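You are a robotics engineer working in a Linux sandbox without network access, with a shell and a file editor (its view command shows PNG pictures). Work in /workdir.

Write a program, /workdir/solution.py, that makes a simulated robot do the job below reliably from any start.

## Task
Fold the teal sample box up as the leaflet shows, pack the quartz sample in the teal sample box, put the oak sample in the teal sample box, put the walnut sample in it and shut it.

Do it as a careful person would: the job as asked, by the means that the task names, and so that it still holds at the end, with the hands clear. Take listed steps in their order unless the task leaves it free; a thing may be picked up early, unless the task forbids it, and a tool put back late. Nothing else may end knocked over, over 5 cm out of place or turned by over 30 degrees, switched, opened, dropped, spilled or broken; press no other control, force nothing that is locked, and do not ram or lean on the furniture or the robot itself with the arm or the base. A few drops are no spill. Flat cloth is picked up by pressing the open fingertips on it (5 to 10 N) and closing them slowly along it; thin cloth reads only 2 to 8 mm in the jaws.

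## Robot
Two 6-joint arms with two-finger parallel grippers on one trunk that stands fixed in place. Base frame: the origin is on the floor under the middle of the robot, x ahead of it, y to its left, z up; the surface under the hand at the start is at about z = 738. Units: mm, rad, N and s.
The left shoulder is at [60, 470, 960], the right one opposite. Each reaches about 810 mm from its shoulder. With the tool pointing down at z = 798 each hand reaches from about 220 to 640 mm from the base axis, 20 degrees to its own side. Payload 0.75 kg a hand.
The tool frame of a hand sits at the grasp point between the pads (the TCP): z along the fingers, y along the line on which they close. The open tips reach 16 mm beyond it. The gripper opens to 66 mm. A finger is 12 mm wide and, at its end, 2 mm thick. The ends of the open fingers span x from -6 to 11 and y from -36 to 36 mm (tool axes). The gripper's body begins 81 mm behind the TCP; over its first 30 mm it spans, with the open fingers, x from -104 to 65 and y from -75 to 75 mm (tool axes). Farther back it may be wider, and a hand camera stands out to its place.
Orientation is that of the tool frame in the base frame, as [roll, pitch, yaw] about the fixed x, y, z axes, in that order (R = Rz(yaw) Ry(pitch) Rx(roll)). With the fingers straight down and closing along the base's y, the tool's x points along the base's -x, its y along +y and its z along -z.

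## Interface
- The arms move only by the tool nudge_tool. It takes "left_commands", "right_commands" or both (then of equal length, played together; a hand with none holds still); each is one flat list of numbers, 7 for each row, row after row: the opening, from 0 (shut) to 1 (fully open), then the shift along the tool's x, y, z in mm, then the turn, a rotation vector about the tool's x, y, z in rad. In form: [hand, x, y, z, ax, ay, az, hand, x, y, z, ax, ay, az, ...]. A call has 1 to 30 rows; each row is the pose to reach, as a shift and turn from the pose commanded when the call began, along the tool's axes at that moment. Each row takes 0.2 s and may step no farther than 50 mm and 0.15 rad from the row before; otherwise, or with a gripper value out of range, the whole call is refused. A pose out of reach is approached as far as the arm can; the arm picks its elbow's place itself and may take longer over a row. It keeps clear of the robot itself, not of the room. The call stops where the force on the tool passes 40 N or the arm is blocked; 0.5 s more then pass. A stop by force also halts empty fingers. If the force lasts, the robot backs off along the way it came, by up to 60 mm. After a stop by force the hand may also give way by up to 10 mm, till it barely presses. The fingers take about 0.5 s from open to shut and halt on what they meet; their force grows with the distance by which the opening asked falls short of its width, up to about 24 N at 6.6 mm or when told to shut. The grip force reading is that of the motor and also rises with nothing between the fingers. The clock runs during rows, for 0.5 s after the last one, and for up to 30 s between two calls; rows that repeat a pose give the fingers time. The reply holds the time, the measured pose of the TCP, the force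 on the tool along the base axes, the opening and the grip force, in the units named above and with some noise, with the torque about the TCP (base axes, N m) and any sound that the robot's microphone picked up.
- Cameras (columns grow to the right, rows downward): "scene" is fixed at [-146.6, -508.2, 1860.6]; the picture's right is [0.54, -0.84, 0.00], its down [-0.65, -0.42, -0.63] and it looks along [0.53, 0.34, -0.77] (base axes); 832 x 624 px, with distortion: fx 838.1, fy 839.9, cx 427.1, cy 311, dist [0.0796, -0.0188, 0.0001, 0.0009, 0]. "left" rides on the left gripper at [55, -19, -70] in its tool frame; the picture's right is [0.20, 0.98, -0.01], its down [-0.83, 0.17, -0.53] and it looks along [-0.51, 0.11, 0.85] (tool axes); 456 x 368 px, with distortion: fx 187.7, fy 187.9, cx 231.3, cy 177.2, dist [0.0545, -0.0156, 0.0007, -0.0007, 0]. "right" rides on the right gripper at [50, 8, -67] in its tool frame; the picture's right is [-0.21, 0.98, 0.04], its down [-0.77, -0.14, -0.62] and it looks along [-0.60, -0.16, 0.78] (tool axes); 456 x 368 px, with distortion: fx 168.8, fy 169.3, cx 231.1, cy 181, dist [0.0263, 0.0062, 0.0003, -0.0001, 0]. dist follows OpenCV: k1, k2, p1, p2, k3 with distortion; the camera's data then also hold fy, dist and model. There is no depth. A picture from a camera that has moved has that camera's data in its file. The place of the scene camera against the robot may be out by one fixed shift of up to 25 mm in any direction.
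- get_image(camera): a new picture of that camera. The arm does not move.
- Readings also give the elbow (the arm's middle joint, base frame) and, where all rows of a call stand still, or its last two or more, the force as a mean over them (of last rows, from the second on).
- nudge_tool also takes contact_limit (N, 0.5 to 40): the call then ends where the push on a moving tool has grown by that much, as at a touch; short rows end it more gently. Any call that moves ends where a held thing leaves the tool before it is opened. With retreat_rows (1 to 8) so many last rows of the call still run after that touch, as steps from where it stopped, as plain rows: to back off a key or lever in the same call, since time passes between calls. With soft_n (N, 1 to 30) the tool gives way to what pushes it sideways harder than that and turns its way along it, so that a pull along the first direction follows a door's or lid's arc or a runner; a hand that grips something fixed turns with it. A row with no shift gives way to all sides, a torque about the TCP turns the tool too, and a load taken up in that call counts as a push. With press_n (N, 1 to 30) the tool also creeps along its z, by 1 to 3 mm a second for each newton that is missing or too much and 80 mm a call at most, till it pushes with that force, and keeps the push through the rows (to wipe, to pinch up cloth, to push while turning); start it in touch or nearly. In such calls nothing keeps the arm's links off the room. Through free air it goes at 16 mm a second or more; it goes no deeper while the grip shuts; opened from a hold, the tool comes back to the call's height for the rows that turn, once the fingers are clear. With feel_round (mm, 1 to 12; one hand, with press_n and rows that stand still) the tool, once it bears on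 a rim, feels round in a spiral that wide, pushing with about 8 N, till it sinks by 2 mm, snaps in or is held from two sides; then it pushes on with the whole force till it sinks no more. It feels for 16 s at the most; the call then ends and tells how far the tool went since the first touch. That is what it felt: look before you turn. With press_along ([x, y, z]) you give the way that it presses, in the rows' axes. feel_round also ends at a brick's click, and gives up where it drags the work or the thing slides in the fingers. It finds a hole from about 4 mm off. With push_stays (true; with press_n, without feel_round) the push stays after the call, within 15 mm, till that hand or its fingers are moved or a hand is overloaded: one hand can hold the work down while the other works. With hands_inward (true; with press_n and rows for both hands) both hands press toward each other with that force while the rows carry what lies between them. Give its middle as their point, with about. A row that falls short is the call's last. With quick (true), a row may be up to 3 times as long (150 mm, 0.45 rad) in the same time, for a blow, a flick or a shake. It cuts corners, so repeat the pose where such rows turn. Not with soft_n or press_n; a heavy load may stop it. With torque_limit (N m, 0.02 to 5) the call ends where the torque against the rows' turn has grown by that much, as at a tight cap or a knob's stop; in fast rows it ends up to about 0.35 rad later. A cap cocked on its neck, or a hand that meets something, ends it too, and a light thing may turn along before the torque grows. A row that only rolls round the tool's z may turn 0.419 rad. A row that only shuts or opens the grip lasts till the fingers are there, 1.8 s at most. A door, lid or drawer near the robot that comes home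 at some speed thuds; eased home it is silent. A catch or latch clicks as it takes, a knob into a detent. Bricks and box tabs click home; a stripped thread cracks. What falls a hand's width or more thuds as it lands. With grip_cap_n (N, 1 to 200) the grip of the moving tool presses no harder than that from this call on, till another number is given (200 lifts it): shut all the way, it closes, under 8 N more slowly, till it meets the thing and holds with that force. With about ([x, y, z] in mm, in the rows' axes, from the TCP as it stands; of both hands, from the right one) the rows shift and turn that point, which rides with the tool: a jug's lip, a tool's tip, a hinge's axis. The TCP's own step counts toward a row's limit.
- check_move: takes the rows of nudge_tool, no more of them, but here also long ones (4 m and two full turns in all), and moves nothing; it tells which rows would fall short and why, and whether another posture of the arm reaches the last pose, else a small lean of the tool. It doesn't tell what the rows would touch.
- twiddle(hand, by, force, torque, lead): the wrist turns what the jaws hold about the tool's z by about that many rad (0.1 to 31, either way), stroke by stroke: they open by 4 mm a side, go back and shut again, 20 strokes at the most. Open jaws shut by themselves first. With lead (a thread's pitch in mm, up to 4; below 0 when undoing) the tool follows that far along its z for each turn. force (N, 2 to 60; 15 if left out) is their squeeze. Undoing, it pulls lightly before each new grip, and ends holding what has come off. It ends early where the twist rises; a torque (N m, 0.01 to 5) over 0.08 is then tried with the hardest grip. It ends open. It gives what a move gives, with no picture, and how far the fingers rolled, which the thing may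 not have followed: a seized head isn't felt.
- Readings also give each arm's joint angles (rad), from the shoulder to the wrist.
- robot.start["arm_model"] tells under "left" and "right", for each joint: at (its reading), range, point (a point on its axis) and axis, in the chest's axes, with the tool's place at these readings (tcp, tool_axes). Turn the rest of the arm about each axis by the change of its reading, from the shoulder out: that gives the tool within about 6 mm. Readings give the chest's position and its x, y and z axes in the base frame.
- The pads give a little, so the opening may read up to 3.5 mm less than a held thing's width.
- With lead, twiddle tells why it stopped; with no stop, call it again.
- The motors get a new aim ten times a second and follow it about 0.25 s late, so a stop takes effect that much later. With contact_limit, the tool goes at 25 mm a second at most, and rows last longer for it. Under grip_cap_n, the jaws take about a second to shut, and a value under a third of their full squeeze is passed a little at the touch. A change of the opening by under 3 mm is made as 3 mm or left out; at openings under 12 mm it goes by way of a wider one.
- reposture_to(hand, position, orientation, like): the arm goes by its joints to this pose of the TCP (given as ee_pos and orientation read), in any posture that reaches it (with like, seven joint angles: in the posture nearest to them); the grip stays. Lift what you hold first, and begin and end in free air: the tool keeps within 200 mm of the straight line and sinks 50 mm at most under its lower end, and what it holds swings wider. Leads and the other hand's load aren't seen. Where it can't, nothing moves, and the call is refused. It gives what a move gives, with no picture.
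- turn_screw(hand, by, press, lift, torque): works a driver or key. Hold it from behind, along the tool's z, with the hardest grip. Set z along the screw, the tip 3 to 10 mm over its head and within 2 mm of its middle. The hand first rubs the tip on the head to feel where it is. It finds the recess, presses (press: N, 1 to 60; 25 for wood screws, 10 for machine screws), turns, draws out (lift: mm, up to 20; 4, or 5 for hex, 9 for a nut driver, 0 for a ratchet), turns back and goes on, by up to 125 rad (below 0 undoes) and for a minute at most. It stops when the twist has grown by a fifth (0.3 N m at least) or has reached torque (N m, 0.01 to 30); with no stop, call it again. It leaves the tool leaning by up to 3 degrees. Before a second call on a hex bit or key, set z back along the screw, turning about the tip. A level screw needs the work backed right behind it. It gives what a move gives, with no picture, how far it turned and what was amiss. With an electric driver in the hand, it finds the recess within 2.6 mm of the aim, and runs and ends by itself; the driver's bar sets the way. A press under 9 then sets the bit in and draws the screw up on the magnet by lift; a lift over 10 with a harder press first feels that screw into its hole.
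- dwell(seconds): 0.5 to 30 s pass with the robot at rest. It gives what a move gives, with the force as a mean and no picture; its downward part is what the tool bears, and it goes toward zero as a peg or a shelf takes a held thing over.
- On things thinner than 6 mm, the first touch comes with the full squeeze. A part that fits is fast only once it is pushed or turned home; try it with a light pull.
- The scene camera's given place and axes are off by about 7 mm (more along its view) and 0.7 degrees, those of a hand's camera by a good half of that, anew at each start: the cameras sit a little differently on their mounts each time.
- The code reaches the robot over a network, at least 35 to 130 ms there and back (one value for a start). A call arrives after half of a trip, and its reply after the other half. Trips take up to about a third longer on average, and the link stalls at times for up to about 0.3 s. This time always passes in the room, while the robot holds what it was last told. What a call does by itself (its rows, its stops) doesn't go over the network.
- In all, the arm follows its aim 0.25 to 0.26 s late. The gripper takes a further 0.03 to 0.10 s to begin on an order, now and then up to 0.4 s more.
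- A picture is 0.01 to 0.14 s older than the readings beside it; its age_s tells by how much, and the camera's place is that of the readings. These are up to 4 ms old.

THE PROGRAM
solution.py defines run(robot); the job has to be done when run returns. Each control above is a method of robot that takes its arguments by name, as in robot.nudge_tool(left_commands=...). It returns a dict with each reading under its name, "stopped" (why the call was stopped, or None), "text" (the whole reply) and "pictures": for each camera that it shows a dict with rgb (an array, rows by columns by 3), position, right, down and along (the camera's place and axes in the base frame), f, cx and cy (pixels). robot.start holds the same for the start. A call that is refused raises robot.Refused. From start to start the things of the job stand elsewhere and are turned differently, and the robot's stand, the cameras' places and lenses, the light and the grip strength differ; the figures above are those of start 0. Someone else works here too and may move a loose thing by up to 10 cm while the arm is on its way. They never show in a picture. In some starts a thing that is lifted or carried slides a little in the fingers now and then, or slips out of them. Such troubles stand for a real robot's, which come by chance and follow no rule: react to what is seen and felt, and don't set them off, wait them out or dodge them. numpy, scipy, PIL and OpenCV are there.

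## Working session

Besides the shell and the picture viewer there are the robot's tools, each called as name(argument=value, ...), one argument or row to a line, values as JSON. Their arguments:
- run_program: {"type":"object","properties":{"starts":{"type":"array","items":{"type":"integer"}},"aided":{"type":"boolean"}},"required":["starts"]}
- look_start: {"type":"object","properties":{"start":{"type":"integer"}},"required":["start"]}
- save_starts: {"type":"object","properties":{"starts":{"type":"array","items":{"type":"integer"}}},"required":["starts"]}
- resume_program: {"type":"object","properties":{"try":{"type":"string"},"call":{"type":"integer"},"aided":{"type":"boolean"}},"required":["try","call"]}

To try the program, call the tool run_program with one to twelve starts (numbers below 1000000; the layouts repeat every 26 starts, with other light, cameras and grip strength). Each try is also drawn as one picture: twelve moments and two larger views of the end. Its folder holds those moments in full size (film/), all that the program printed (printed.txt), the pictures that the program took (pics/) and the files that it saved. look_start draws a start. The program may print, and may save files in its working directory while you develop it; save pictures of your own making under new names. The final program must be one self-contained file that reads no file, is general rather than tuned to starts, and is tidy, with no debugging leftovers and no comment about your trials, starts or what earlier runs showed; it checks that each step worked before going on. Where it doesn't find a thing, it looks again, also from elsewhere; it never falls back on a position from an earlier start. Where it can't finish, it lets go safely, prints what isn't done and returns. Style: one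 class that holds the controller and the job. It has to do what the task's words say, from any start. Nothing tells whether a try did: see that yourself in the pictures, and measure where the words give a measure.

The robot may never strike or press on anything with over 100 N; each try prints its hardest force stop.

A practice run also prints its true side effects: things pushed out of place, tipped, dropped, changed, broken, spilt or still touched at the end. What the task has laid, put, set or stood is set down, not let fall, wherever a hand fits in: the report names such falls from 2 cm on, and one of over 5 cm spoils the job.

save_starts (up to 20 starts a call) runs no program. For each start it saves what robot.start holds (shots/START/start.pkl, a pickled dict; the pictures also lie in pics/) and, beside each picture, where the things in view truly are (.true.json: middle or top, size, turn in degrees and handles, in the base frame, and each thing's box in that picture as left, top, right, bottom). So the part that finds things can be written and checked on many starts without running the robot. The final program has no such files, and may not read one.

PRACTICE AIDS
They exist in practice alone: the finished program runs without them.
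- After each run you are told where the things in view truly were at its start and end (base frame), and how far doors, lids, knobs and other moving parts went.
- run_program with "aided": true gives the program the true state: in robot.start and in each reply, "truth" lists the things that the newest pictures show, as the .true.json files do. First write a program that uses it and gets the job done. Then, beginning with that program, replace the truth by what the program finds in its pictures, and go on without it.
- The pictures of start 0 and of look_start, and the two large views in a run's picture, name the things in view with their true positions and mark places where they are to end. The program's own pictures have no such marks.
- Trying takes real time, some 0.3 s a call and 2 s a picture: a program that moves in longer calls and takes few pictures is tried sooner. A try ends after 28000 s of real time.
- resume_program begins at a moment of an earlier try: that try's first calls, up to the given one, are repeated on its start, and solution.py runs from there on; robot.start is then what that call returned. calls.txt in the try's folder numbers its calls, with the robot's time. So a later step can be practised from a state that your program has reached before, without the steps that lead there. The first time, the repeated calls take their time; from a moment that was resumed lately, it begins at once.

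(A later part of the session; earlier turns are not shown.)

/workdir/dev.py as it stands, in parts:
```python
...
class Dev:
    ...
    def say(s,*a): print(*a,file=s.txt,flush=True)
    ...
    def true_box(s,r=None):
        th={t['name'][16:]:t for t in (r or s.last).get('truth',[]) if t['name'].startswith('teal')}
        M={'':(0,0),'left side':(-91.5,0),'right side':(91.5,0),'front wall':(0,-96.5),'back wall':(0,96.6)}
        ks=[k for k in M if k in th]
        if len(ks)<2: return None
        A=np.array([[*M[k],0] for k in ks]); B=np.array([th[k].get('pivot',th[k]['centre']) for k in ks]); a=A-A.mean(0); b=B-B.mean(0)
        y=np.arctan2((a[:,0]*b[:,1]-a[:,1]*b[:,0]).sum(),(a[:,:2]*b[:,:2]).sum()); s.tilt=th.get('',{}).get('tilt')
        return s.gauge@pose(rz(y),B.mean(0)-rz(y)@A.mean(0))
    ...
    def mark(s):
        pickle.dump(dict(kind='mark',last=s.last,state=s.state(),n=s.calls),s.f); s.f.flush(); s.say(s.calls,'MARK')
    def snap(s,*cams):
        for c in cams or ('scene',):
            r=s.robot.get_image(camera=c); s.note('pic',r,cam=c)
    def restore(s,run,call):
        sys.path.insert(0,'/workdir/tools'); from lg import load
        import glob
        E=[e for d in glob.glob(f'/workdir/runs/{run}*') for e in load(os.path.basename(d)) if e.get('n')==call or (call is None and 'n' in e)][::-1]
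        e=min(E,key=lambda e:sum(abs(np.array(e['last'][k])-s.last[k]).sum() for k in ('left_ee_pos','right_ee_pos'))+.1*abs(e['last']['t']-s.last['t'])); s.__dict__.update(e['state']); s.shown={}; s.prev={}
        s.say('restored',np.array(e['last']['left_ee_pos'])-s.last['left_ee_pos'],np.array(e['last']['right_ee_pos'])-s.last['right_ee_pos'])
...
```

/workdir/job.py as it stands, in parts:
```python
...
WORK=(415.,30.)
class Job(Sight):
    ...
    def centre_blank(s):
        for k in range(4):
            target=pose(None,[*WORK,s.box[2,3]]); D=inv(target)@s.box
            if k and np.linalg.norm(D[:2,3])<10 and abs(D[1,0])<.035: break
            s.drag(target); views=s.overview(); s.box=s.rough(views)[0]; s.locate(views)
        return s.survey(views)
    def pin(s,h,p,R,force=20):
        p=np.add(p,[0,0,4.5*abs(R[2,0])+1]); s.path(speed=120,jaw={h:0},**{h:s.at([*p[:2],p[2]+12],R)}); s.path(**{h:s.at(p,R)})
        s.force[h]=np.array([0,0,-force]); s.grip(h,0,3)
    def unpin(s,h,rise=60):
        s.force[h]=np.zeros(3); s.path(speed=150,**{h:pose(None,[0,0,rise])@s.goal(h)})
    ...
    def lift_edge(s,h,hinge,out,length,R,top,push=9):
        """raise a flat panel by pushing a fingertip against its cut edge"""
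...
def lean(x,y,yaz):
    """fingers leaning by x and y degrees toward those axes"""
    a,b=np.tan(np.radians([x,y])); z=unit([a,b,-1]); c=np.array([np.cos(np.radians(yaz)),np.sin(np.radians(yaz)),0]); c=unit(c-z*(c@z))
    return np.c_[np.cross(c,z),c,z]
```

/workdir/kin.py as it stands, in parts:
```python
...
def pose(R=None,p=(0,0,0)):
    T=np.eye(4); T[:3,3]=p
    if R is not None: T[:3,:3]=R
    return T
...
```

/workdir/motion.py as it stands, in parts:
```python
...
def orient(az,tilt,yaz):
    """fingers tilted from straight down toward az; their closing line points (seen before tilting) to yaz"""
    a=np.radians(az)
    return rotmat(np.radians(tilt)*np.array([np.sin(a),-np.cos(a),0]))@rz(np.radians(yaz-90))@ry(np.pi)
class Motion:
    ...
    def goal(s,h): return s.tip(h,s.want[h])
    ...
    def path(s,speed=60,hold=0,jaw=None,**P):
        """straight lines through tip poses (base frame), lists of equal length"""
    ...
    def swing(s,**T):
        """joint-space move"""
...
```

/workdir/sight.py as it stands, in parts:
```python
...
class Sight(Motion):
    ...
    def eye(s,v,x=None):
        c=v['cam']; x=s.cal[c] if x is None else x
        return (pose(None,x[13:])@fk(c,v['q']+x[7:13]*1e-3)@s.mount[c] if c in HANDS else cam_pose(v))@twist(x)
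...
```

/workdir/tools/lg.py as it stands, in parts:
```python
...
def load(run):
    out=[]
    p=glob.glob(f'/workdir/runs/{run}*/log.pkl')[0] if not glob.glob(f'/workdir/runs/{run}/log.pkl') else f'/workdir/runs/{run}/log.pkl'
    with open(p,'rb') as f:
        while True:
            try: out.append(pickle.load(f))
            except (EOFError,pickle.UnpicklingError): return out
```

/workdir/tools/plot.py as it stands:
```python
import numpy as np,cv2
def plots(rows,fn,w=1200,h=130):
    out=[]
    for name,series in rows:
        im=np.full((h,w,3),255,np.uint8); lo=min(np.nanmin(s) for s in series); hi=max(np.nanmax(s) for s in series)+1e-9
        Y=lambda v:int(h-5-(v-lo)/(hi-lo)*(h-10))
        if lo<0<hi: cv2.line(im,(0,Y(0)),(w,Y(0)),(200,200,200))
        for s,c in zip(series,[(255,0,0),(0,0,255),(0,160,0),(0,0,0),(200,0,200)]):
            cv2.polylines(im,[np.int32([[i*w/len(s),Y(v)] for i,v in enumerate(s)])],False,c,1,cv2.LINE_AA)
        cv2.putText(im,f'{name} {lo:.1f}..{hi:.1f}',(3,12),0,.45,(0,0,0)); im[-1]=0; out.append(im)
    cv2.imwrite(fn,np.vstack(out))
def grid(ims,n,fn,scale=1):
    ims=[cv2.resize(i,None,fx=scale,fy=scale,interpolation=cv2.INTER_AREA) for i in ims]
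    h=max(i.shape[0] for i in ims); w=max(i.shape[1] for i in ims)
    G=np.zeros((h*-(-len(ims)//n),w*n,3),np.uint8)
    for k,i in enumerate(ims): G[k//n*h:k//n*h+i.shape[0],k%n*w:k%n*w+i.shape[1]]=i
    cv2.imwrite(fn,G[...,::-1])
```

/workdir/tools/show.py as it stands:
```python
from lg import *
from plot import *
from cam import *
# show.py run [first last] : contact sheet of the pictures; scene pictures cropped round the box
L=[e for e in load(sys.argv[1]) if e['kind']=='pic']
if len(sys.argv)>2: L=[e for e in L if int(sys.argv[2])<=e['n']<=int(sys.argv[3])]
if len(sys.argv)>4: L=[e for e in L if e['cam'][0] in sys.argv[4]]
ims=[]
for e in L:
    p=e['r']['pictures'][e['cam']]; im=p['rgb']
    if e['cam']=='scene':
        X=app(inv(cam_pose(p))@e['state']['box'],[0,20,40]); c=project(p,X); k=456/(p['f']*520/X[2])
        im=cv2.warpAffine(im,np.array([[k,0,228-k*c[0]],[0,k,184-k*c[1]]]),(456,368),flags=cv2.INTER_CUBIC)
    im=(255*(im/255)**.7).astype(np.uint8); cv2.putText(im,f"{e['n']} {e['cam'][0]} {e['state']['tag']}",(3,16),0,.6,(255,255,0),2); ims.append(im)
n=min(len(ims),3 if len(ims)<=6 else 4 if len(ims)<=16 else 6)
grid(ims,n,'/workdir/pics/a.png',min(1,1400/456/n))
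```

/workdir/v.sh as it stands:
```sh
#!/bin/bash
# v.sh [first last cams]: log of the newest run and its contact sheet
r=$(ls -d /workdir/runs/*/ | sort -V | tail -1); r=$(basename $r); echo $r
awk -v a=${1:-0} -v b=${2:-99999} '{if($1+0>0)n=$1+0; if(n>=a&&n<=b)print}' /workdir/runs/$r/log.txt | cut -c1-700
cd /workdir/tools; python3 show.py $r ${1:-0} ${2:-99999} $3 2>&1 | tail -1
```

```bash
cd /workdir && cat sight.py kin.py cam.py
```

```text
from motion import *
from scipy.ndimage import map_coordinates
def both(half): return half+[(-x,y) for x,y in half[::-1]]
PANELS={'base':(None,0,0,both([(91.5,-96.5),(91.5,96.6)])),
 'fw':('base',(0,-96.5),(0,-1),both([(92.5,-147.5),(92.5,-96.5)])),
 'wt':('fw',(0,-147.5),(0,-1),both([(89,-154.5),(89,-147.5)])),
 'iw':('wt',(0,-154.5),(0,-1),both([(33,-204.5),(34,-207.4),(66,-207.4),(67,-204.5),(85.6,-204.5),(88.5,-154.5)])),
 'bw':('base',(0,96.6),(0,1),both([(90.5,96.6),(90.5,147.7)])),
 'lid':('bw',(0,147.7),(0,1),both([(87,147.7),(87,330.7)])),
 'flap':('lid',(0,330.7),(0,1),both([(80.9,330.7),(69.1,373)]))}
for n,k in (('L',-1),('R',1)):
    m=lambda P:[(k*x,y) for x,y in P][::k]
    PANELS[n+'s']=('base',(k*91.5,0),(k,0),m([(91.5,-93),(142.5,-93),(142.5,93),(91.5,93)]))
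    PANELS[n+'fe']=(n+'s',(0,-93),(0,-1),m([(94.3,-153.2),(131,-153),(140.4,-133.7),(140.6,-93),(94.3,-93)]))
    PANELS[n+'be']=(n+'s',(0,93),(0,1),m([(94.3,93),(140.6,93),(140,132.5),(130.5,151.3),(94.3,151.6)]))
    PANELS[n+'w']=('lid',(k*87,0),(k,0),m([(87,154),(99.8,158.2),(111.2,169.8),(120.1,184),(128,200),(128,306.8),(87,323)]))
CORNER=np.array([8.7,32.6,16.])
CAMERAS=('scene',*HANDS)
def tealness(rgb):
    c=rgb.astype(np.float32); return (c[...,1]+.4*c[...,2]-1.4*c[...,0])/(c.sum(-1)+30)
def twist(x): return pose(rotmat(x[3:6]*1e-3),x[:3])
class Sight(Motion):
    def __init__(s,robot):
        super().__init__(robot)
        s.cal={'scene':np.zeros(7),'left':np.zeros(16),'right':np.zeros(16)}
        m=np.zeros((3600,2400),np.uint8)
        for _,_,_,P in PANELS.values(): cv2.fillPoly(m,[np.int32(np.round((np.array(P)+[300,370])*4))],1)
        for x in (-68,33): m[int((370-91.5)*4):(370-87)*4,(300+x)*4:(335+x)*4]=0
        s.outline=(cv2.distanceTransform(1-m,cv2.DIST_L2,0)-cv2.distanceTransform(m,cv2.DIST_L2,0))[::4,::4]/4+.12
    def look(s,*cams):
        views=[]
        for c in cams or CAMERAS:
            r=s.robot.get_image(camera=c); s.note('pic',r,cam=c); views.append(s.view(c,r['pictures'][c]))
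        return views
    def view(s,c,p):
        v=dict(p,cam=c)
        if c in HANDS:
            q=read_q(s.last,c); T=cam_pose(p)@inv(s.mount[c]); F=fk(c,q); J=jac(c,q)*np.repeat([1,200],3)[:,None]
            v['q']=q+np.linalg.solve(J.T@J+400*np.eye(6),J.T@np.r_[T[:3,3]-F[:3,3],200*rotvec(T[:3,:3]@F[:3,:3].T)])
        rgb=cv2.GaussianBlur(p['rgb'].astype(np.float32),(0,0),.6); t=tealness(cv2.GaussianBlur(rgb,(0,0),.8))
        v['teal']=t>.15; v['wood']=(t<-.02)&(rgb[...,0]>60)
        grow=lambda m,n:cv2.dilate(m.astype(np.float32),np.ones((n,n)))
        near=v['wood']&(grow(v['teal'],15)>0); v['rim']=np.zeros((0,3))
        if near.sum()>50:
            w=unit(np.median(rgb[near],0)); d=np.median(rgb[v['teal']],0); a=rgb@(d-w*(d@w)); a=a/np.maximum(grow(cv2.blur(a,(3,3)),7),1)-.5
            ok=(grow(v['teal'],5)>0)&(grow(v['wood'],7)>0); uv=[]
            for dy,dx in ((0,1),(1,0)):
                b=np.roll(a,(-dy,-dx),(0,1)); y,x=np.nonzero((ok&(a*b<0))[2:-2,2:-2]); y+=2; x+=2
                u=a[y,x]/(a[y,x]-b[y,x]); uv.append(np.c_[x+dx*u,y+dy*u])
            uv=np.vstack(uv)
            if len(uv)>40: v['rim']=rays(p,uv[::3])
        return v
    def corners(s,h,v,rgb):
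        """where the outer corners of the open fingertips show in a hand's picture"""
        out=[]; grey=cv2.GaussianBlur(rgb.astype(np.float32)[...,1],(0,0),.5)
        for k in (1,-1):
            c,end,back=project(v,app(inv(s.mount[h]),(CORNER+[[0,0,0],[-8,0,0],[4,6,-16]])*[1,k,1])); d=unit(unit(c-back)+unit(c-end)); n=np.array([-d[1],d[0]])
            for size in (30,14,8):
                A,B=np.meshgrid(*[np.linspace(-size,size,121)]*2,indexing='ij'); G=np.float32(c+A[...,None]*d+B[...,None]*n)
                g=cv2.remap(grey,G[...,0],G[...,1],cv2.INTER_LINEAR); dark=np.percentile(g[:20],15)
                lab=cv2.connectedComponents(np.uint8(g<.5*(dark+np.median(g[90:,30:91]))))[1]; m=lab==np.bincount(lab[:20].ravel(),minlength=2)[1:].argmax()+1
                a,b=(A+.5*B)[m].max(),(A-.5*B)[m].max(); c=c+d*(a+b)/2+n*(a-b)
            out.append(c)
        return np.array(out)
    def eye(s,v,x=None):
        c=v['cam']; x=s.cal[c] if x is None else x
        return (pose(None,x[13:])@fk(c,v['q']+x[7:13]*1e-3)@s.mount[c] if c in HANDS else cam_pose(v))@twist(x)
    def rough(s,views):
        """pose of the flat blank by matching its shape on a map of the table"""
        M=sum(rectify(dict(v,rgb=np.float32(v['teal'])-.7*np.float32(v['wood'])),inv(s.eye(v)),(-200,1100),(-900,1000),8.,s.box[2,3]) for v in views)
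        X,Y=np.meshgrid(*[np.arange(-400,401,8.)]*2,indexing='ij'); best=[]
        for a in np.radians(np.arange(-180,180,4)):
            c,n=np.cos(a),np.sin(a); T=map_coordinates(s.outline,[c*Y-n*X+370,c*X+n*Y+300],order=0,cval=9)<0
            _,top,_,(j,i)=cv2.minMaxLoc(cv2.matchTemplate(M,np.float32(T),cv2.TM_CCORR)); best.append((top/T.sum(),a,200+8*i,-500+8*j))
        top,a,x,y=max(best)
        return pose(rz(a),[x,y,s.box[2,3]]),top
    def misfit(s,v,T):
        """how far (px) the teal rim in a view lies from the flat blank's outline; T: camera in box frame"""
        D=v['rim']@T[:3,:3].T; k=(1.5-T[2,3])/np.minimum(D[:,2],-.05); P=T[:2,3]+k[:,None]*D[:,:2]
        return map_coordinates(s.outline,[P[:,1]+370,P[:,0]+300],order=1,mode='nearest',output=float)/(k/v['f']+.5)
    def descend(s,f,x,spread,scales,mean=0):
        for c in scales:
            r=f(x); J=np.array([f(x+e*.2)-f(x-e*.2) for e in np.eye(len(x))]).T/.4
            w=1/(1+(r/c)**2)**2/(c*c*4); H=J.T@(J*w[:,None])+np.diag(1/spread**2)
            x=x-np.linalg.solve(H,J.T@(w*r)+(x-mean)/spread**2)
        return x
    def calibrate(s,views,scales=(8,6,4,3,2,2,1.5,1.5,1.5)):
        tips={h:[(V[0],s.corners(h,V[0],np.mean([v['rgb'] for v in V],0)))] for h in HANDS for V in [[v for v in views if v['cam']==h]]}
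        views=[v for v in views if len(v['rim'])]; B=s.box; part={'scene':slice(4,11),'left':slice(11,27),'right':slice(27,43)}
        box=lambda x:B@pose(rz(x[3]*1e-3),x[:3]); memo={}
        def f(x):
            out=[]
            for c in CAMERAS:
                key=(c,*x[:4],*x[part[c]])
                if key not in memo: memo[key]=[s.misfit(v,inv(box(x))@s.eye(v,x[part[c]]))-x[part[c]][6] for v in views if v['cam']==c]+[
                    np.tile(np.ravel(project(v,app(inv(s.mount[c]@twist(x[part[c]])),CORNER*[[1,1,1],[1,-1,1]]))-uv)*.1,1000) for v,uv in tips.get(c,[])]
                out+=memo[key]
            return np.concatenate(out)
        spread=np.array([1e3]*4+[20]*3+[10]*3+[.3]+([4]*3+[6]*3+[.3]+[30]*3+[60]*3+[4]*3)*2,float)
        x=s.descend(f,np.r_[np.zeros(4),np.concatenate([s.cal[c] for c in CAMERAS])],spread,scales)
        s.box=box(x); s.cal={c:x[part[c]] for c in CAMERAS}; s.off={h:s.cal[h][7:13]*1e-3 for h in HANDS}; s.shift={h:s.cal[h][13:] for h in HANDS}; s.floor=s.box[2,3]+8
        return [np.mean(abs(s.misfit(v,inv(s.box)@s.eye(v)))<1) for v in views]
    def overview(s):
        s.swing(**{h:pose(orient(0,0,90+20*SIDE[h]),[270,-200*SIDE[h],1080]) for h in HANDS})
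        return s.look()
    def find_blank(s):
        s.box=pose(None,[0,0,740.]); views=s.overview(); s.box,top=s.rough(views)
        s.calibrate(views,(40,30,25,20,15,12,10,8,6,4,3,2,2))
        return s.survey(views,((90,35,40,260),(90,15,90,190),(130,25,170,260)))
    def survey(s,views,stands=((130,25,170,260),(20,30,140,240),(90,15,90,190),(90,35,40,260),(30,10,-10,240),(0,0,90,300))):
        for az,tilt,yaz,far in stands:
            T={}
            for h in HANDS:
                k=SIDE[h]; R=orient(k*az,tilt,90+k*(yaz-90)); aim=app(s.box,[0,-110 if k>0 else 260,0])
                p=aim-R@app(s.mount[h]@pose(),far*unit([0,-.3,1])); p[0]=np.clip(p[0],280,500); p[2]=max(p[2],s.box[2,3]+110)
                mid=app(s.box,[0,75,0])[1]; p[1]=mid-k*max(k*(mid-p[1]),150)
                w=p-215*R[:,2]-SHOULDER[h]; p-=w*max(0,1-560/np.linalg.norm(w)); T[h]=pose(R,p)
            s.swing(**T); views+=s.look(*HANDS)
        return s.calibrate(views)
    def locate(s,views,scales=(20,14,10,7,5,3,2,1.5,1.5)):
        views=[v for v in views if len(v['rim'])]; B=s.box; E=[s.eye(v) for v in views]
        box=lambda x:B@pose(rz(x[2]*1e-3),[*x[:2],0])
        f=lambda x:np.concatenate([s.misfit(v,inv(box(x))@e)-s.cal[v['cam']][6] for v,e in zip(views,E)])
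        x=s.descend(f,np.zeros(3),np.full(3,1e3),scales); s.box=box(x)
        return np.mean(abs(f(x))<1.5)
import numpy as np
from scipy.spatial.transform import Rotation as Rot
SIDE={'left':-1.0,'right':1.0}
SHOULDER={'left':np.array([60.,470.,960.]),'right':np.array([60.,-470.,960.])}
UPPER=np.hypot(59.55,300.); KNEE=np.arctan2(59.55,300.); FORE=300.; HAND=199.7
QLO=np.array([-3.054,-1.815,0.035,-3.054,-1.832,-3.054]); QHI=np.array([3.054,1.2217,3.106,3.054,2.199,3.054])
def rx(a): c,s=np.cos(a),np.sin(a); return np.array([[1,0,0],[0,c,-s],[0,s,c]])
def ry(a): c,s=np.cos(a),np.sin(a); return np.array([[c,0,s],[0,1,0],[-s,0,c]])
def rz(a): c,s=np.cos(a),np.sin(a); return np.array([[c,-s,0],[s,c,0],[0,0,1]])
def pose(R=None,p=(0,0,0)):
    T=np.eye(4); T[:3,3]=p
    if R is not None: T[:3,:3]=R
    return T
def inv(T): return pose(T[:3,:3].T,-T[:3,:3].T@T[:3,3])
def app(T,P): return np.asarray(P,float)@T[:3,:3].T+T[:3,3]
def unit(v): v=np.asarray(v,float); return v/np.linalg.norm(v)
def rotvec(R): return Rot.from_matrix(R).as_rotvec()
def rotmat(v): return Rot.from_rotvec(v).as_matrix()
def chain(h,q):
    s=SIDE[h]; S=SHOULDER[h]
    R0=rz(s*q[0]); R1=R0@ry(q[1]); E=S+R1@[59.55,0,300.]
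    R2=R1@ry(q[2]); W=E+R2[:,2]*FORE; R3=R2@rz(s*q[3]); R4=R3@ry(q[4]); R5=R4@rz(s*q[5])
    P=np.array([S,S,E,W,W,W]); A=np.array([[0,0,s],R0[:,1],R0[:,1],s*R2[:,2],R3[:,1],s*R4[:,2]])
    return pose(R5,W+HAND*R5[:,2]),P,A
def fk(h,q): return chain(h,q)[0]
def jac(h,q,pt=(0,0,0)):
    T,P,A=chain(h,q); return np.vstack([np.cross(A,app(T,pt)-P).T,A.T])
def ik(h,T,near=None):
    """joint angles and by how many mm the wrist falls short"""
    s=SIDE[h]; w=T[:3,3]-HAND*T[:3,2]-SHOULDER[h]
    yaw=np.arctan2(w[1],w[0]); r=np.hypot(w[0],w[1]); d=np.hypot(r,w[2])
    short=d-(UPPER+FORE-1e-6); d=min(d,UPPER+FORE-1e-6)
    bend=np.arccos((d*d-UPPER**2-FORE**2)/(2*UPPER*FORE))
    q1=np.arctan2(r,w[2])-np.arctan2(FORE*np.sin(bend),UPPER+FORE*np.cos(bend))-KNEE; q2=bend+KNEE
    M=(rz(yaw)@ry(q1+q2)).T@T[:3,:3]
    b=np.arccos(np.clip(M[2,2],-1,1)); a=np.arctan2(M[1,2],M[0,2]); c=np.arctan2(M[2,1],-M[2,0])
    wrap=lambda x:(x+np.pi)%(2*np.pi)-np.pi
    opts=[np.array([s*yaw,q1,q2,s*a,b,s*c]),np.array([s*yaw,q1,q2,s*wrap(a+np.pi),-b,s*wrap(c+np.pi)])]
    q=opts[0] if near is None else min(opts,key=lambda o:np.abs(wrap(o-near)).sum())
    return q,short
def read_pose(r,h): return pose(Rot.from_euler('xyz',r[h+'_orientation']).as_matrix(),r[h+'_ee_pos'])
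def read_q(r,h): return np.array(r[h+'_joint angles'])[[0,1,3,4,5,6]]
def tool(az,tilt,roll=0):
    """fingers pointing down, tilted by tilt toward azimuth az; roll about the fingers (deg)"""
    return rz(np.radians(az))@ry(np.pi-np.radians(tilt))@rz(np.radians(roll))
def blend(A,B,u):
    return pose(A[:3,:3]@rotmat(u*rotvec(A[:3,:3].T@B[:3,:3])),A[:3,3]+u*(B[:3,3]-A[:3,3]))
import numpy as np, cv2
from kin import *
def cam_pose(p):
    R=np.array([p['right'],p['down'],p['along']],float).T
    u,_,v=np.linalg.svd(R); return pose(u@v,p['position'])
def project(p,X):
    """X in camera axes"""
    z=np.maximum(X[...,2],1e-3); x=X[...,0]/z; y=X[...,1]/z
    k1,k2,p1,p2,k3=p['dist']; r2=np.minimum(x*x+y*y,3.5)
    g=1+r2*(k1+r2*(k2+r2*k3))
    xc=np.clip(x,-2,2); yc=np.clip(y,-2,2)
    return np.stack([p['cx']+p['f']*(x*g+2*p1*xc*yc+p2*(r2+2*xc*xc)),p['cy']+p['fy']*(y*g+p1*(r2+2*yc*yc)+2*p2*xc*yc)],-1)
def rays(p,uv):
    K=np.array([[p['f'],0,p['cx']],[0,p['fy'],p['cy']],[0,0,1]])
    n=cv2.undistortPointsIter(np.asarray(uv,float).reshape(-1,1,2),K,np.array(p['dist'],float),None,None,(3,30,1e-9)).reshape(-1,2)
    return np.c_[n,np.ones(len(n))]
def rectify(p,Tcb,xr,yr,res,z=0):
    """Tcb: camera from box; picture has y to the right, x down"""
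    X,Y=np.meshgrid(np.arange(*xr,res),np.arange(*yr,res),indexing='ij')
    C=app(Tcb,np.stack([X,Y,np.full_like(X,z)],-1))
    uv=project(p,C).astype(np.float32); uv[C[...,2]<10]=-9
    return cv2.remap(p['rgb'],uv[...,0],uv[...,1],cv2.INTER_CUBIC)
```

View /workdir/start0/pics/000_scene.png

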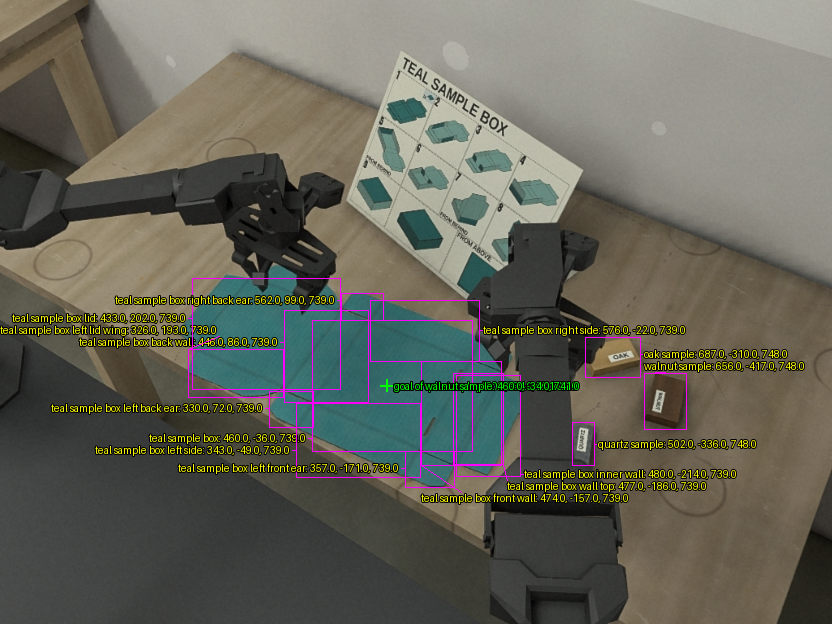

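```bash
cd /workdir && ./v.sh 0 999 | tail -70; ls tools; cat start0/pics/000_scene*.json | head -80; ls start0 start0/pics shots/0 shots/0/pics
```

```text
028_start0
restored [-0.1 -0.2 -0.1] [-0.2 -0.1 -0.1]
57  L(113 129 70.5|1 -1 0|w66 F7) R(0 -20 59.0|0 -0 -1|w0 F3)
58  R(1 -19 14.5|1 1 -2|w0 F9)
59  R(2 -17 6.5|2 3 2|w0 F3)
60  R(1 -18 5.4|1 2 1|w0 F20)
61  L(111 127 20.6|-1 -1 -1|w66 F3) R(2 -17 5.4|1 2 1|w0 F22)
62  L(115 124 11.3|3 3 3|w66 F15)
63  L(115 118 11.5|3 -2 2|w66 F18)
64  L(115 115 26.5|3 -3 4|w66 F11) Rbe=14
65  L(94 86 34.4|-18 -28 1|w66 F5) Rbe=3
66  L(96 88 40.9|-16 -21 -3|w66 F5)
67  L(114 120 53.2|2 2 3|w66 F14)
70  L(125 150 40.8|-1 2 -2|w66 F3)
71  L(131 98 28.8|5 6 0|w66 F9) Rbe=18
72  L(133 85 28.5|7 9 0|w66 F11) Rbe=24
73  L(130 80 30.2|4 5 -7|w66 F11) Rbe=27 Rs=3
74  L(126 81 35.8|3 7 -10|w66 F18) Rbe=33 Rs=8
75  L(118 80 47.7|4 6 -7|w66 F14) Rbe=73 Rs=3
78  L(127 147 35.5|1 0 0|w66 F11) Rbe=38 Rs=0
79  L(126 147 97.4|-0 -0 0|w66 F12)
80  L(124 147 149.5|-2 -1 2|w66 F6) R(2 -17 5.2|-0 1 1|w0 F23)
81  L(-112 131 88.7|0 1 -1|w66 F7)
83  L(-112 127 19.4|-0 -0 -2|w66 F3)
84  L(-112 126 10.6|0 5 2|w66 F30)
85  L(-110 123 10.9|2 3 2|w66 F27)
86  L(-110 123 17.9|2 4 -4|w66 F9) Lbe=6
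87  L(-110 120 29.8|2 5 -4|w66 F14) Lbe=18
88  L(-111 115 40.9|1 6 -3|w66 F14) Lbe=30
89  L(-114 118 49.3|-2 0 -1|w66 F8) Lbe=11
92  L(-127 148 41.5|-1 1 -1|w66 F3)
93  L(-123 111 27.5|0 0 0|w66 F3) Lbe=15 !stopped in row 7 (left hand): the force on the tool passed its limit at 40 N (the readings are from after the stop); the commanded pose is now the measured one
__pycache__
a1.py
a2.py
a3.py
a4.py
a5.py
a6.py
a7.py
b1.py
b2.py
b3.py
b4.py
b5.py
b6.py
b7.py
b8.py
cal.pkl
ff.py
geom0.py
lg.py
off.py
plot.py
show.py
top.py
{"position": [-146.6, -508.2, 1860.6], "right": [0.5377, -0.8431, 0.0], "down": [-0.653, -0.4164, -0.6326], "along": [0.5334, 0.3402, -0.7745], "f": 838.1, "cx": 427.1, "cy": 311.0, "fy": 839.9, "dist": [0.0796, -0.0188, 0.0001, 0.0009, 0], "model": "radial", "age_s": 0.091}shots/0:
pics
start.pkl

shots/0/pics:
000_left.json
000_left.png
000_left.true.json
000_right.json
000_right.png
000_right.true.json
000_scene.json
000_scene.png
000_scene.true.json

start0:
pics

start0/pics:
000_left.json
000_left.png
000_right.json
000_right.png
000_scene.json
000_scene.png
```

```bash
cd /workdir && cat tools/top.py tools/show.py tools/lg.py tools/off.py; python3 -c "
import json
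d=json.load(open('shots/0/pics/000_scene.true.json'))
d=d if isinstance(d,list) else d.get('things',d)
for t in d:
    if any(k in t['name'] for k in ('flap','inner','quartz','goal')) or t['name']=='teal sample box' or not t['name'].startswith('teal'): print(t)
"; cd tools; python3 top.py 4 12 13 18 21 23
```

```text
from lg import *
from plot import *
from cam import *
P=pickle.load(open('/workdir/shots/poses.pkl','rb')); ims=[]
for k in map(int,sys.argv[1:]):
    r=pickle.load(open(f'/workdir/shots/{k}/start.pkl','rb')); p=r['pictures']['scene']
    res=4; im=rectify(p,inv(cam_pose(p)),(0,1000),(-760,760),res,P[k][0][2])
    im=(255*(im/255)**.7).astype(np.uint8); f=lambda x,y:(int((y+760)/res),int(x/res))
    cv2.line(im,f(185,-600),f(185,600),(255,0,0),1)
    for y in (470,-470): cv2.circle(im,f(60,y),int(595/res),(0,0,255),1)
    cv2.rectangle(im,f(420-143,-207),f(420+143,373),(255,0,255),1)
    im=np.ascontiguousarray(im[::-1,::-1]); cv2.putText(im,str(k),(3,18),0,.6,(255,255,0),2); ims.append(im)
grid(ims,4,'/workdir/pics/a.png',1)
from lg import *
from plot import *
from cam import *
# show.py run [first last] : contact sheet of the pictures; scene pictures cropped round the box
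L=[e for e in load(sys.argv[1]) if e['kind']=='pic']
if len(sys.argv)>2: L=[e for e in L if int(sys.argv[2])<=e['n']<=int(sys.argv[3])]
if len(sys.argv)>4: L=[e for e in L if e['cam'][0] in sys.argv[4]]
ims=[]
for e in L:
    p=e['r']['pictures'][e['cam']]; im=p['rgb']
    if e['cam']=='scene':
        X=app(inv(cam_pose(p))@e['state']['box'],[0,20,40]); c=project(p,X); k=456/(p['f']*520/X[2])
        im=cv2.warpAffine(im,np.array([[k,0,228-k*c[0]],[0,k,184-k*c[1]]]),(456,368),flags=cv2.INTER_CUBIC)
    im=(255*(im/255)**.7).astype(np.uint8); cv2.putText(im,f"{e['n']} {e['cam'][0]} {e['state']['tag']}",(3,16),0,.6,(255,255,0),2); ims.append(im)
n=min(len(ims),3 if len(ims)<=6 else 4 if len(ims)<=16 else 6)
grid(ims,n,'/workdir/pics/a.png',min(1,1400/456/n))
import pickle,sys,glob
sys.path.insert(0,'/workdir')
def load(run):
    out=[]
    p=glob.glob(f'/workdir/runs/{run}*/log.pkl')[0] if not glob.glob(f'/workdir/runs/{run}/log.pkl') else f'/workdir/runs/{run}/log.pkl'
    with open(p,'rb') as f:
        while True:
            try: out.append(pickle.load(f))
            except (EOFError,pickle.UnpicklingError): return out
from lg import *
from plot import *
from dev import *
class Fake:
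    def __init__(s,start): s.start=start
def offline(run,cls=Sight,first=0,last=1e9):
    L=load(run); st=L[0]['r']
    if 'left' not in st.get('pictures',{}) or L[1]['n']>1: st=pickle.load(open(f"/workdir/shots/{glob.glob(f'/workdir/runs/{run}*')[0].split('start')[1]}/start.pkl",'rb'))
    s=cls(Fake(st)); V=[]
    for e in L[1:]:
        if e['n']>last: break
        s.last=e['last']; s.__dict__.update(e['state'])
        if e['kind']=='pic' and e['n']>=first: V.append(dict(s.view(e['cam'],e['r']['pictures'][e['cam']]),e=e))
    return s,V
{'name': 'teal sample box', 'centre': [460.0, -36.0, 739.0], 'size': [183.0, 193.0, 3.0], 'yaw': 7.0, 'tilt': 0, 'foot_top_z': [738.0, 741.0], 'box': [312, 320, 472, 451]}
{'name': 'quartz sample', 'centre': [502.0, -336.0, 748.0], 'size': [80.0, 48.0, 20.0], 'yaw': 19.0, 'tilt': 0, 'foot_top_z': [738.0, 758.0], 'box': [572, 422, 594, 465]}
{'name': 'oak sample', 'centre': [687.0, -310.0, 748.0], 'size': [80.0, 48.0, 20.0], 'yaw': -41.0, 'tilt': 0, 'foot_top_z': [738.0, 758.0], 'box': [585, 337, 640, 377]}
{'name': 'walnut sample', 'centre': [656.0, -417.0, 748.0], 'size': [80.0, 48.0, 20.0], 'yaw': -167.0, 'tilt': 0, 'foot_top_z': [738.0, 758.0], 'box': [644, 373, 686, 429]}
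{'name': 'teal sample box inner wall', 'centre': [480.0, -214.0, 739.0], 'handles': [[482.0, -231.0, 739.0]], 'moves': 'turns', 'axis': [-0.99, -0.11, 0.0], 'pivot': [477.0, -189.0, 739.0], 'now': 0.0, 'shut_open': [90.0, 0.0], 'box': [456, 375, 520, 476]}
```

View /workdir/pics/a.png

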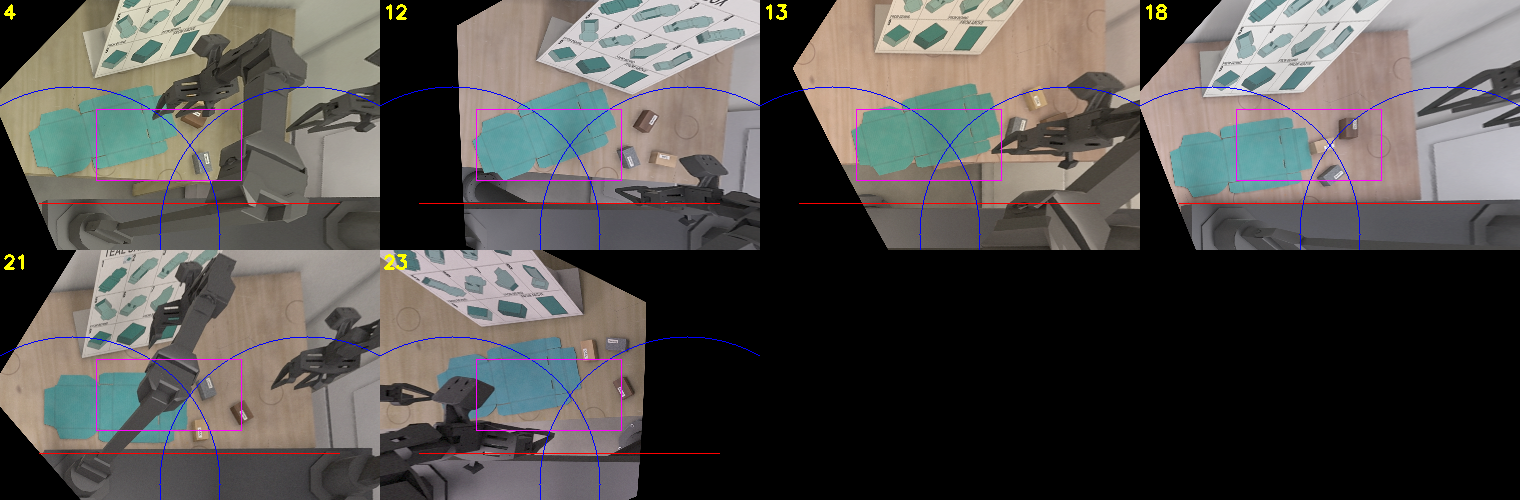

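```bash
cd /workdir/tools && python3 -c "
from lg import *
L=load('028_start0')
for t in L[1]['r']['truth']:
    print({k:v for k,v in t.items() if k not in('box','centre','pivot','moves')})
"
```

```text
{'name': 'teal sample box', 'size': [183.0, 193.0, 3.0], 'yaw': 0.0, 'tilt': 0, 'foot_top_z': [738.0, 741.0]}
{'name': 'quartz sample', 'size': [80.0, 48.0, 20.0], 'yaw': 19.0, 'tilt': 0, 'foot_top_z': [738.0, 758.0]}
{'name': 'teal sample box inside', 'top': [423.0, 31.0, 741.0], 'size': [156.0, 156.0], 'yaw': 0.0}
{'name': 'oak sample', 'size': [80.0, 48.0, 20.0], 'yaw': -41.0, 'tilt': 0, 'foot_top_z': [738.0, 758.0]}
{'name': 'walnut sample', 'size': [80.0, 48.0, 20.0], 'yaw': -167.0, 'tilt': 0, 'foot_top_z': [738.0, 758.0]}
{'name': 'teal sample box front wall', 'axis': [-1.0, 0.0, 0.0], 'now': 0.0, 'shut_open': [90.0, 0.0]}
{'name': 'teal sample box lid', 'axis': [1.0, 0.0, 0.0], 'now': 0.0, 'shut_open': [90.0, 0.0]}
{'name': 'teal sample box left front ear', 'handles': [[316.0, -115.0, 739.0]], 'axis': [-1.0, 0.0, 0.0], 'now': 0.0, 'shut_open': [90.0, 0.0]}
{'name': 'teal sample box wall top', 'axis': [-1.0, 0.0, 0.0], 'now': 0.2, 'shut_open': [90.0, 0.0]}
{'name': 'teal sample box left side', 'axis': [0.0, 1.0, 0.0], 'now': 0.0, 'shut_open': [90.0, 0.0]}
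{'name': 'teal sample box inner wall', 'handles': [[422.0, -167.0, 740.0]], 'axis': [-1.0, 0.0, 0.0], 'now': -0.0, 'shut_open': [90.0, 0.0]}
{'name': 'teal sample box left lid wing', 'handles': [[302.0, 285.0, 739.0]], 'axis': [0.0, 1.0, 0.0], 'now': 0.1, 'shut_open': [90.0, 0.0]}
{'name': 'teal sample box lid flap', 'handles': [[425.0, 395.0, 739.0]], 'axis': [1.0, 0.0, 0.0], 'now': 0.0, 'shut_open': [90.0, 0.0]}
{'name': 'teal sample box right lid wing', 'handles': [[546.0, 284.0, 739.0]], 'axis': [0.0, -1.0, 0.0], 'now': 0.0, 'shut_open': [90.0, 0.0]}
{'name': 'teal sample box back wall', 'axis': [1.0, 0.0, 0.0], 'now': -0.0, 'shut_open': [90.0, 0.0]}
{'name': 'teal sample box right front ear', 'handles': [[535.0, -116.0, 739.0]], 'axis': [-1.0, 0.0, 0.0], 'now': 0.0, 'shut_open': [90.0, 0.0]}
```

```bash
cd /workdir
sed -i 's/^WORK=.*/WORK=(415.,0.)/' job.py
cat > solution.py <<'E'
import sys; sys.path.insert(0,'/workdir')
from dev import *
@guarded
def run(s):
    s.restore('023',55); at=s.at; s.quiet=True
    s.say(np.round(s.centre_blank(),2)); s.mark(); s.gauge=np.eye(4); s.snap('scene'); s.gauge=s.box@inv(s.true_box()); s.mark(); s.quiet=False
    RR=orient(62,35,150); s.jaw['right']=0; Y=np.array([0,1,0])
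    s.swing(right=at([-20,118,60],RR),left=at([0,350,70],lean(0,-20,90)))
    s.pin('right',[-20,118,1.5],RR,15)
    s.lift_edge('left',(0,147.7),(0,1),225.3,lean(0,-20,90),42,8); s.snap('scene','left')
    s.path(speed=120,left=pose(None,[0,20,30])@s.goal('left'))
    s.unpin('right'); s.snap('scene'); s.mark()
E
```

```text
(no output)
```

resume_program(
  try="023_start0",
  call=55,
  aided=true,
)

```text
start 0: the program ran to its end; ended at 140 s after 47 calls; force stops 0; side effects: sample box back is still touched; picture: runs/029_start0/film.png
truly, at the start (base frame, mm): teal sample box middle [460.0, -36.0, 739.0], turned 7.0 degrees; quartz sample middle [502.0, -336.0, 748.0], turned 19.0 degrees; teal sample box inside top [460.0, -34.0, 741.0], turned 7.0 degrees; oak sample middle [687.0, -310.0, 748.0], turned -41.0 degrees; walnut sample middle [656.0, -417.0, 748.0], turned -167.0 degrees; teal sample box left back ear middle [330.0, 72.0, 739.0], turned to 0.0 degrees (shut 90.0, open 0.0); teal sample box back wall middle [446.0, 86.0, 739.0], turned to -0.0 degrees (shut 90.0, open 0.0); teal sample box left side middle [343.0, -49.0, 739.0], turned to 0.0 degrees (shut 90.0, open 0.0); teal sample box left lid wing middle [326.0, 193.0, 739.0], turned to 0.0 degrees (shut 90.0, open 0.0); teal sample box lid middle [433.0, 202.0, 739.0], turned to 0.0 degrees (shut 90.0, open 0.0); teal sample box right back ear middle [562.0, 99.0, 739.0], turned to 0.0 degrees (shut 90.0, open 0.0); teal sample box inner wall middle [480.0, -214.0, 739.0], turned to 0.0 degrees (shut 90.0, open 0.0); teal sample box left front ear middle [357.0, -171.0, 739.0], turned to -0.0 degrees (shut 90.0, open 0.0); teal sample box wall top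 middle [477.0, -186.0, 739.0], turned to -0.0 degrees (shut 90.0, open 0.0); teal sample box right side middle [576.0, -22.0, 739.0], turned to 0.0 degrees (shut 90.0, open 0.0); teal sample box front wall middle [474.0, -157.0, 739.0], turned to -0.0 degrees (shut 90.0, open 0.0)
truly, at the end (base frame, mm): teal sample box middle [424.0, 4.0, 739.0], turned 0.0 degrees; quartz sample middle [502.0, -336.0, 748.0], turned 19.0 degrees; oak sample middle [687.0, -310.0, 748.0], turned -41.0 degrees; walnut sample middle [656.0, -417.0, 748.0], turned -167.0 degrees; teal sample box back wall middle [425.0, 127.0, 739.0], turned to -0.0 degrees (shut 90.0, open 0.0); teal sample box left back ear middle [308.0, 127.0, 739.0], turned to 0.0 degrees (shut 90.0, open 0.0); teal sample box lid middle [426.0, 243.0, 751.0], turned to 7.4 degrees (shut 90.0, open 0.0); teal sample box right back ear middle [542.0, 125.0, 739.0], turned to 0.0 degrees (shut 90.0, open 0.0); teal sample box left side middle [307.0, 5.0, 739.0], turned to 0.0 degrees (shut 90.0, open 0.0); teal sample box left lid wing middle [319.0, 247.0, 752.0], turned to 0.1 degrees (shut 90.0, open 0.0); teal sample box right lid wing middle [533.0, 246.0, 752.0], turned to 0.1 degrees (shut 90.0, open 0.0); teal sample box right side middle [541.0, 4.0, 739.0], turned to 0.0 degrees (shut 90.0, open 0.0); teal sample box lid flap middle [427.0, 354.0, 766.0], turned to 1.1 degrees (shut 90.0, open 0.0); teal sample box front wall middle [423.0, -118.0, 739.0], turned to -0.0 degrees (shut 90.0, open 0.0); teal sample box wall top middle [423.0, -147.0, 739.0], turned to 0.2 degrees (shut 90.0, open 0.0); teal sample box right front ear middle [540.0, -119.0, 739.0], turned to 0.0 degrees (shut 90.0,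 open 0.0)
truly, parts that move: teal sample box left back ear turns from 90 (shut) to 0 (open) degrees: 0 at the start, 0 to 0 on the way, 0 at the end; teal sample box back wall turns from 90 (shut) to 0 (open) degrees: -0 at the start, -0 to -0 on the way, -0 at the end; teal sample box left side turns from 90 (shut) to 0 (open) degrees: 0 at the start, 0 to 0 on the way, 0 at the end; teal sample box left lid wing turns from 90 (shut) to 0 (open) degrees: 0 at the start, 0 to 0.1 on the way, 0.1 at the end; teal sample box lid turns from 90 (shut) to 0 (open) degrees: 0 at the start, 0 to 39.9 on the way, 7.4 at the end; teal sample box right back ear turns from 90 (shut) to 0 (open) degrees: 0 at the start, 0 to 0 on the way, 0 at the end; teal sample box inner wall turns from 90 (shut) to 0 (open) degrees: 0 at the start, 0 to 0 on the way, -0 at the end; teal sample box left front ear turns from 90 (shut) to 0 (open) degrees: -0 at the start, -0 to -0 on the way, 0 at the end
```

```bash
cd /workdir && ./v.sh
```

```text
029_start0
restored [-0.1 -0.2 -0.1] [-0.2 -0.1 -0.1]
[1.  0.9 1.  0.9 1.  0.9 1.  0.9 0.8 0.8 1.  0.9 1.  1.  0.8]
85 MARK
86 MARK
87  L(-2 350 68.0|-2 -0 -2|w66 F3) R(-19 119 59.5|1 1 -1|w0 F11) bx=-0
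88  R(-21 118 15.8|-1 0 -1|w0 F12)
89  R(-19 120 6.8|1 2 2|w0 F12)
90  R(-20 118 6.0|-0 0 1|w0 F21) by=-2
91  L(-2 351 20.5|-2 1 -1|w66 F3)
92  L(-1 347 10.9|-1 5 2|w66 F14)
93  L(-2 340 11.1|-2 -1 2|w66 F6)
94  L(-3 335 62.9|-3 -0 -2|w66 F8) flap=2 lid=13
95  L(-2 315 115.1|-2 -0 -0|w66 F8) flap=4 lid=26
96  L(-1 285 158.2|-1 1 -2|w66 F8) lid=40 bx=-1
97  L(-0 293 168.8|-0 1 1|w66 F5) lid=7 flap=1
100  L(-2 314 195.9|-2 2 -2|w66 F6)
9999 EXC Refused('row 1 steps farther than a row can; nothing moved') [('run', 12), ('unpin', 39), ('path', 117), ('play', 96), ('call', 68), ('_answer', 54)]
```

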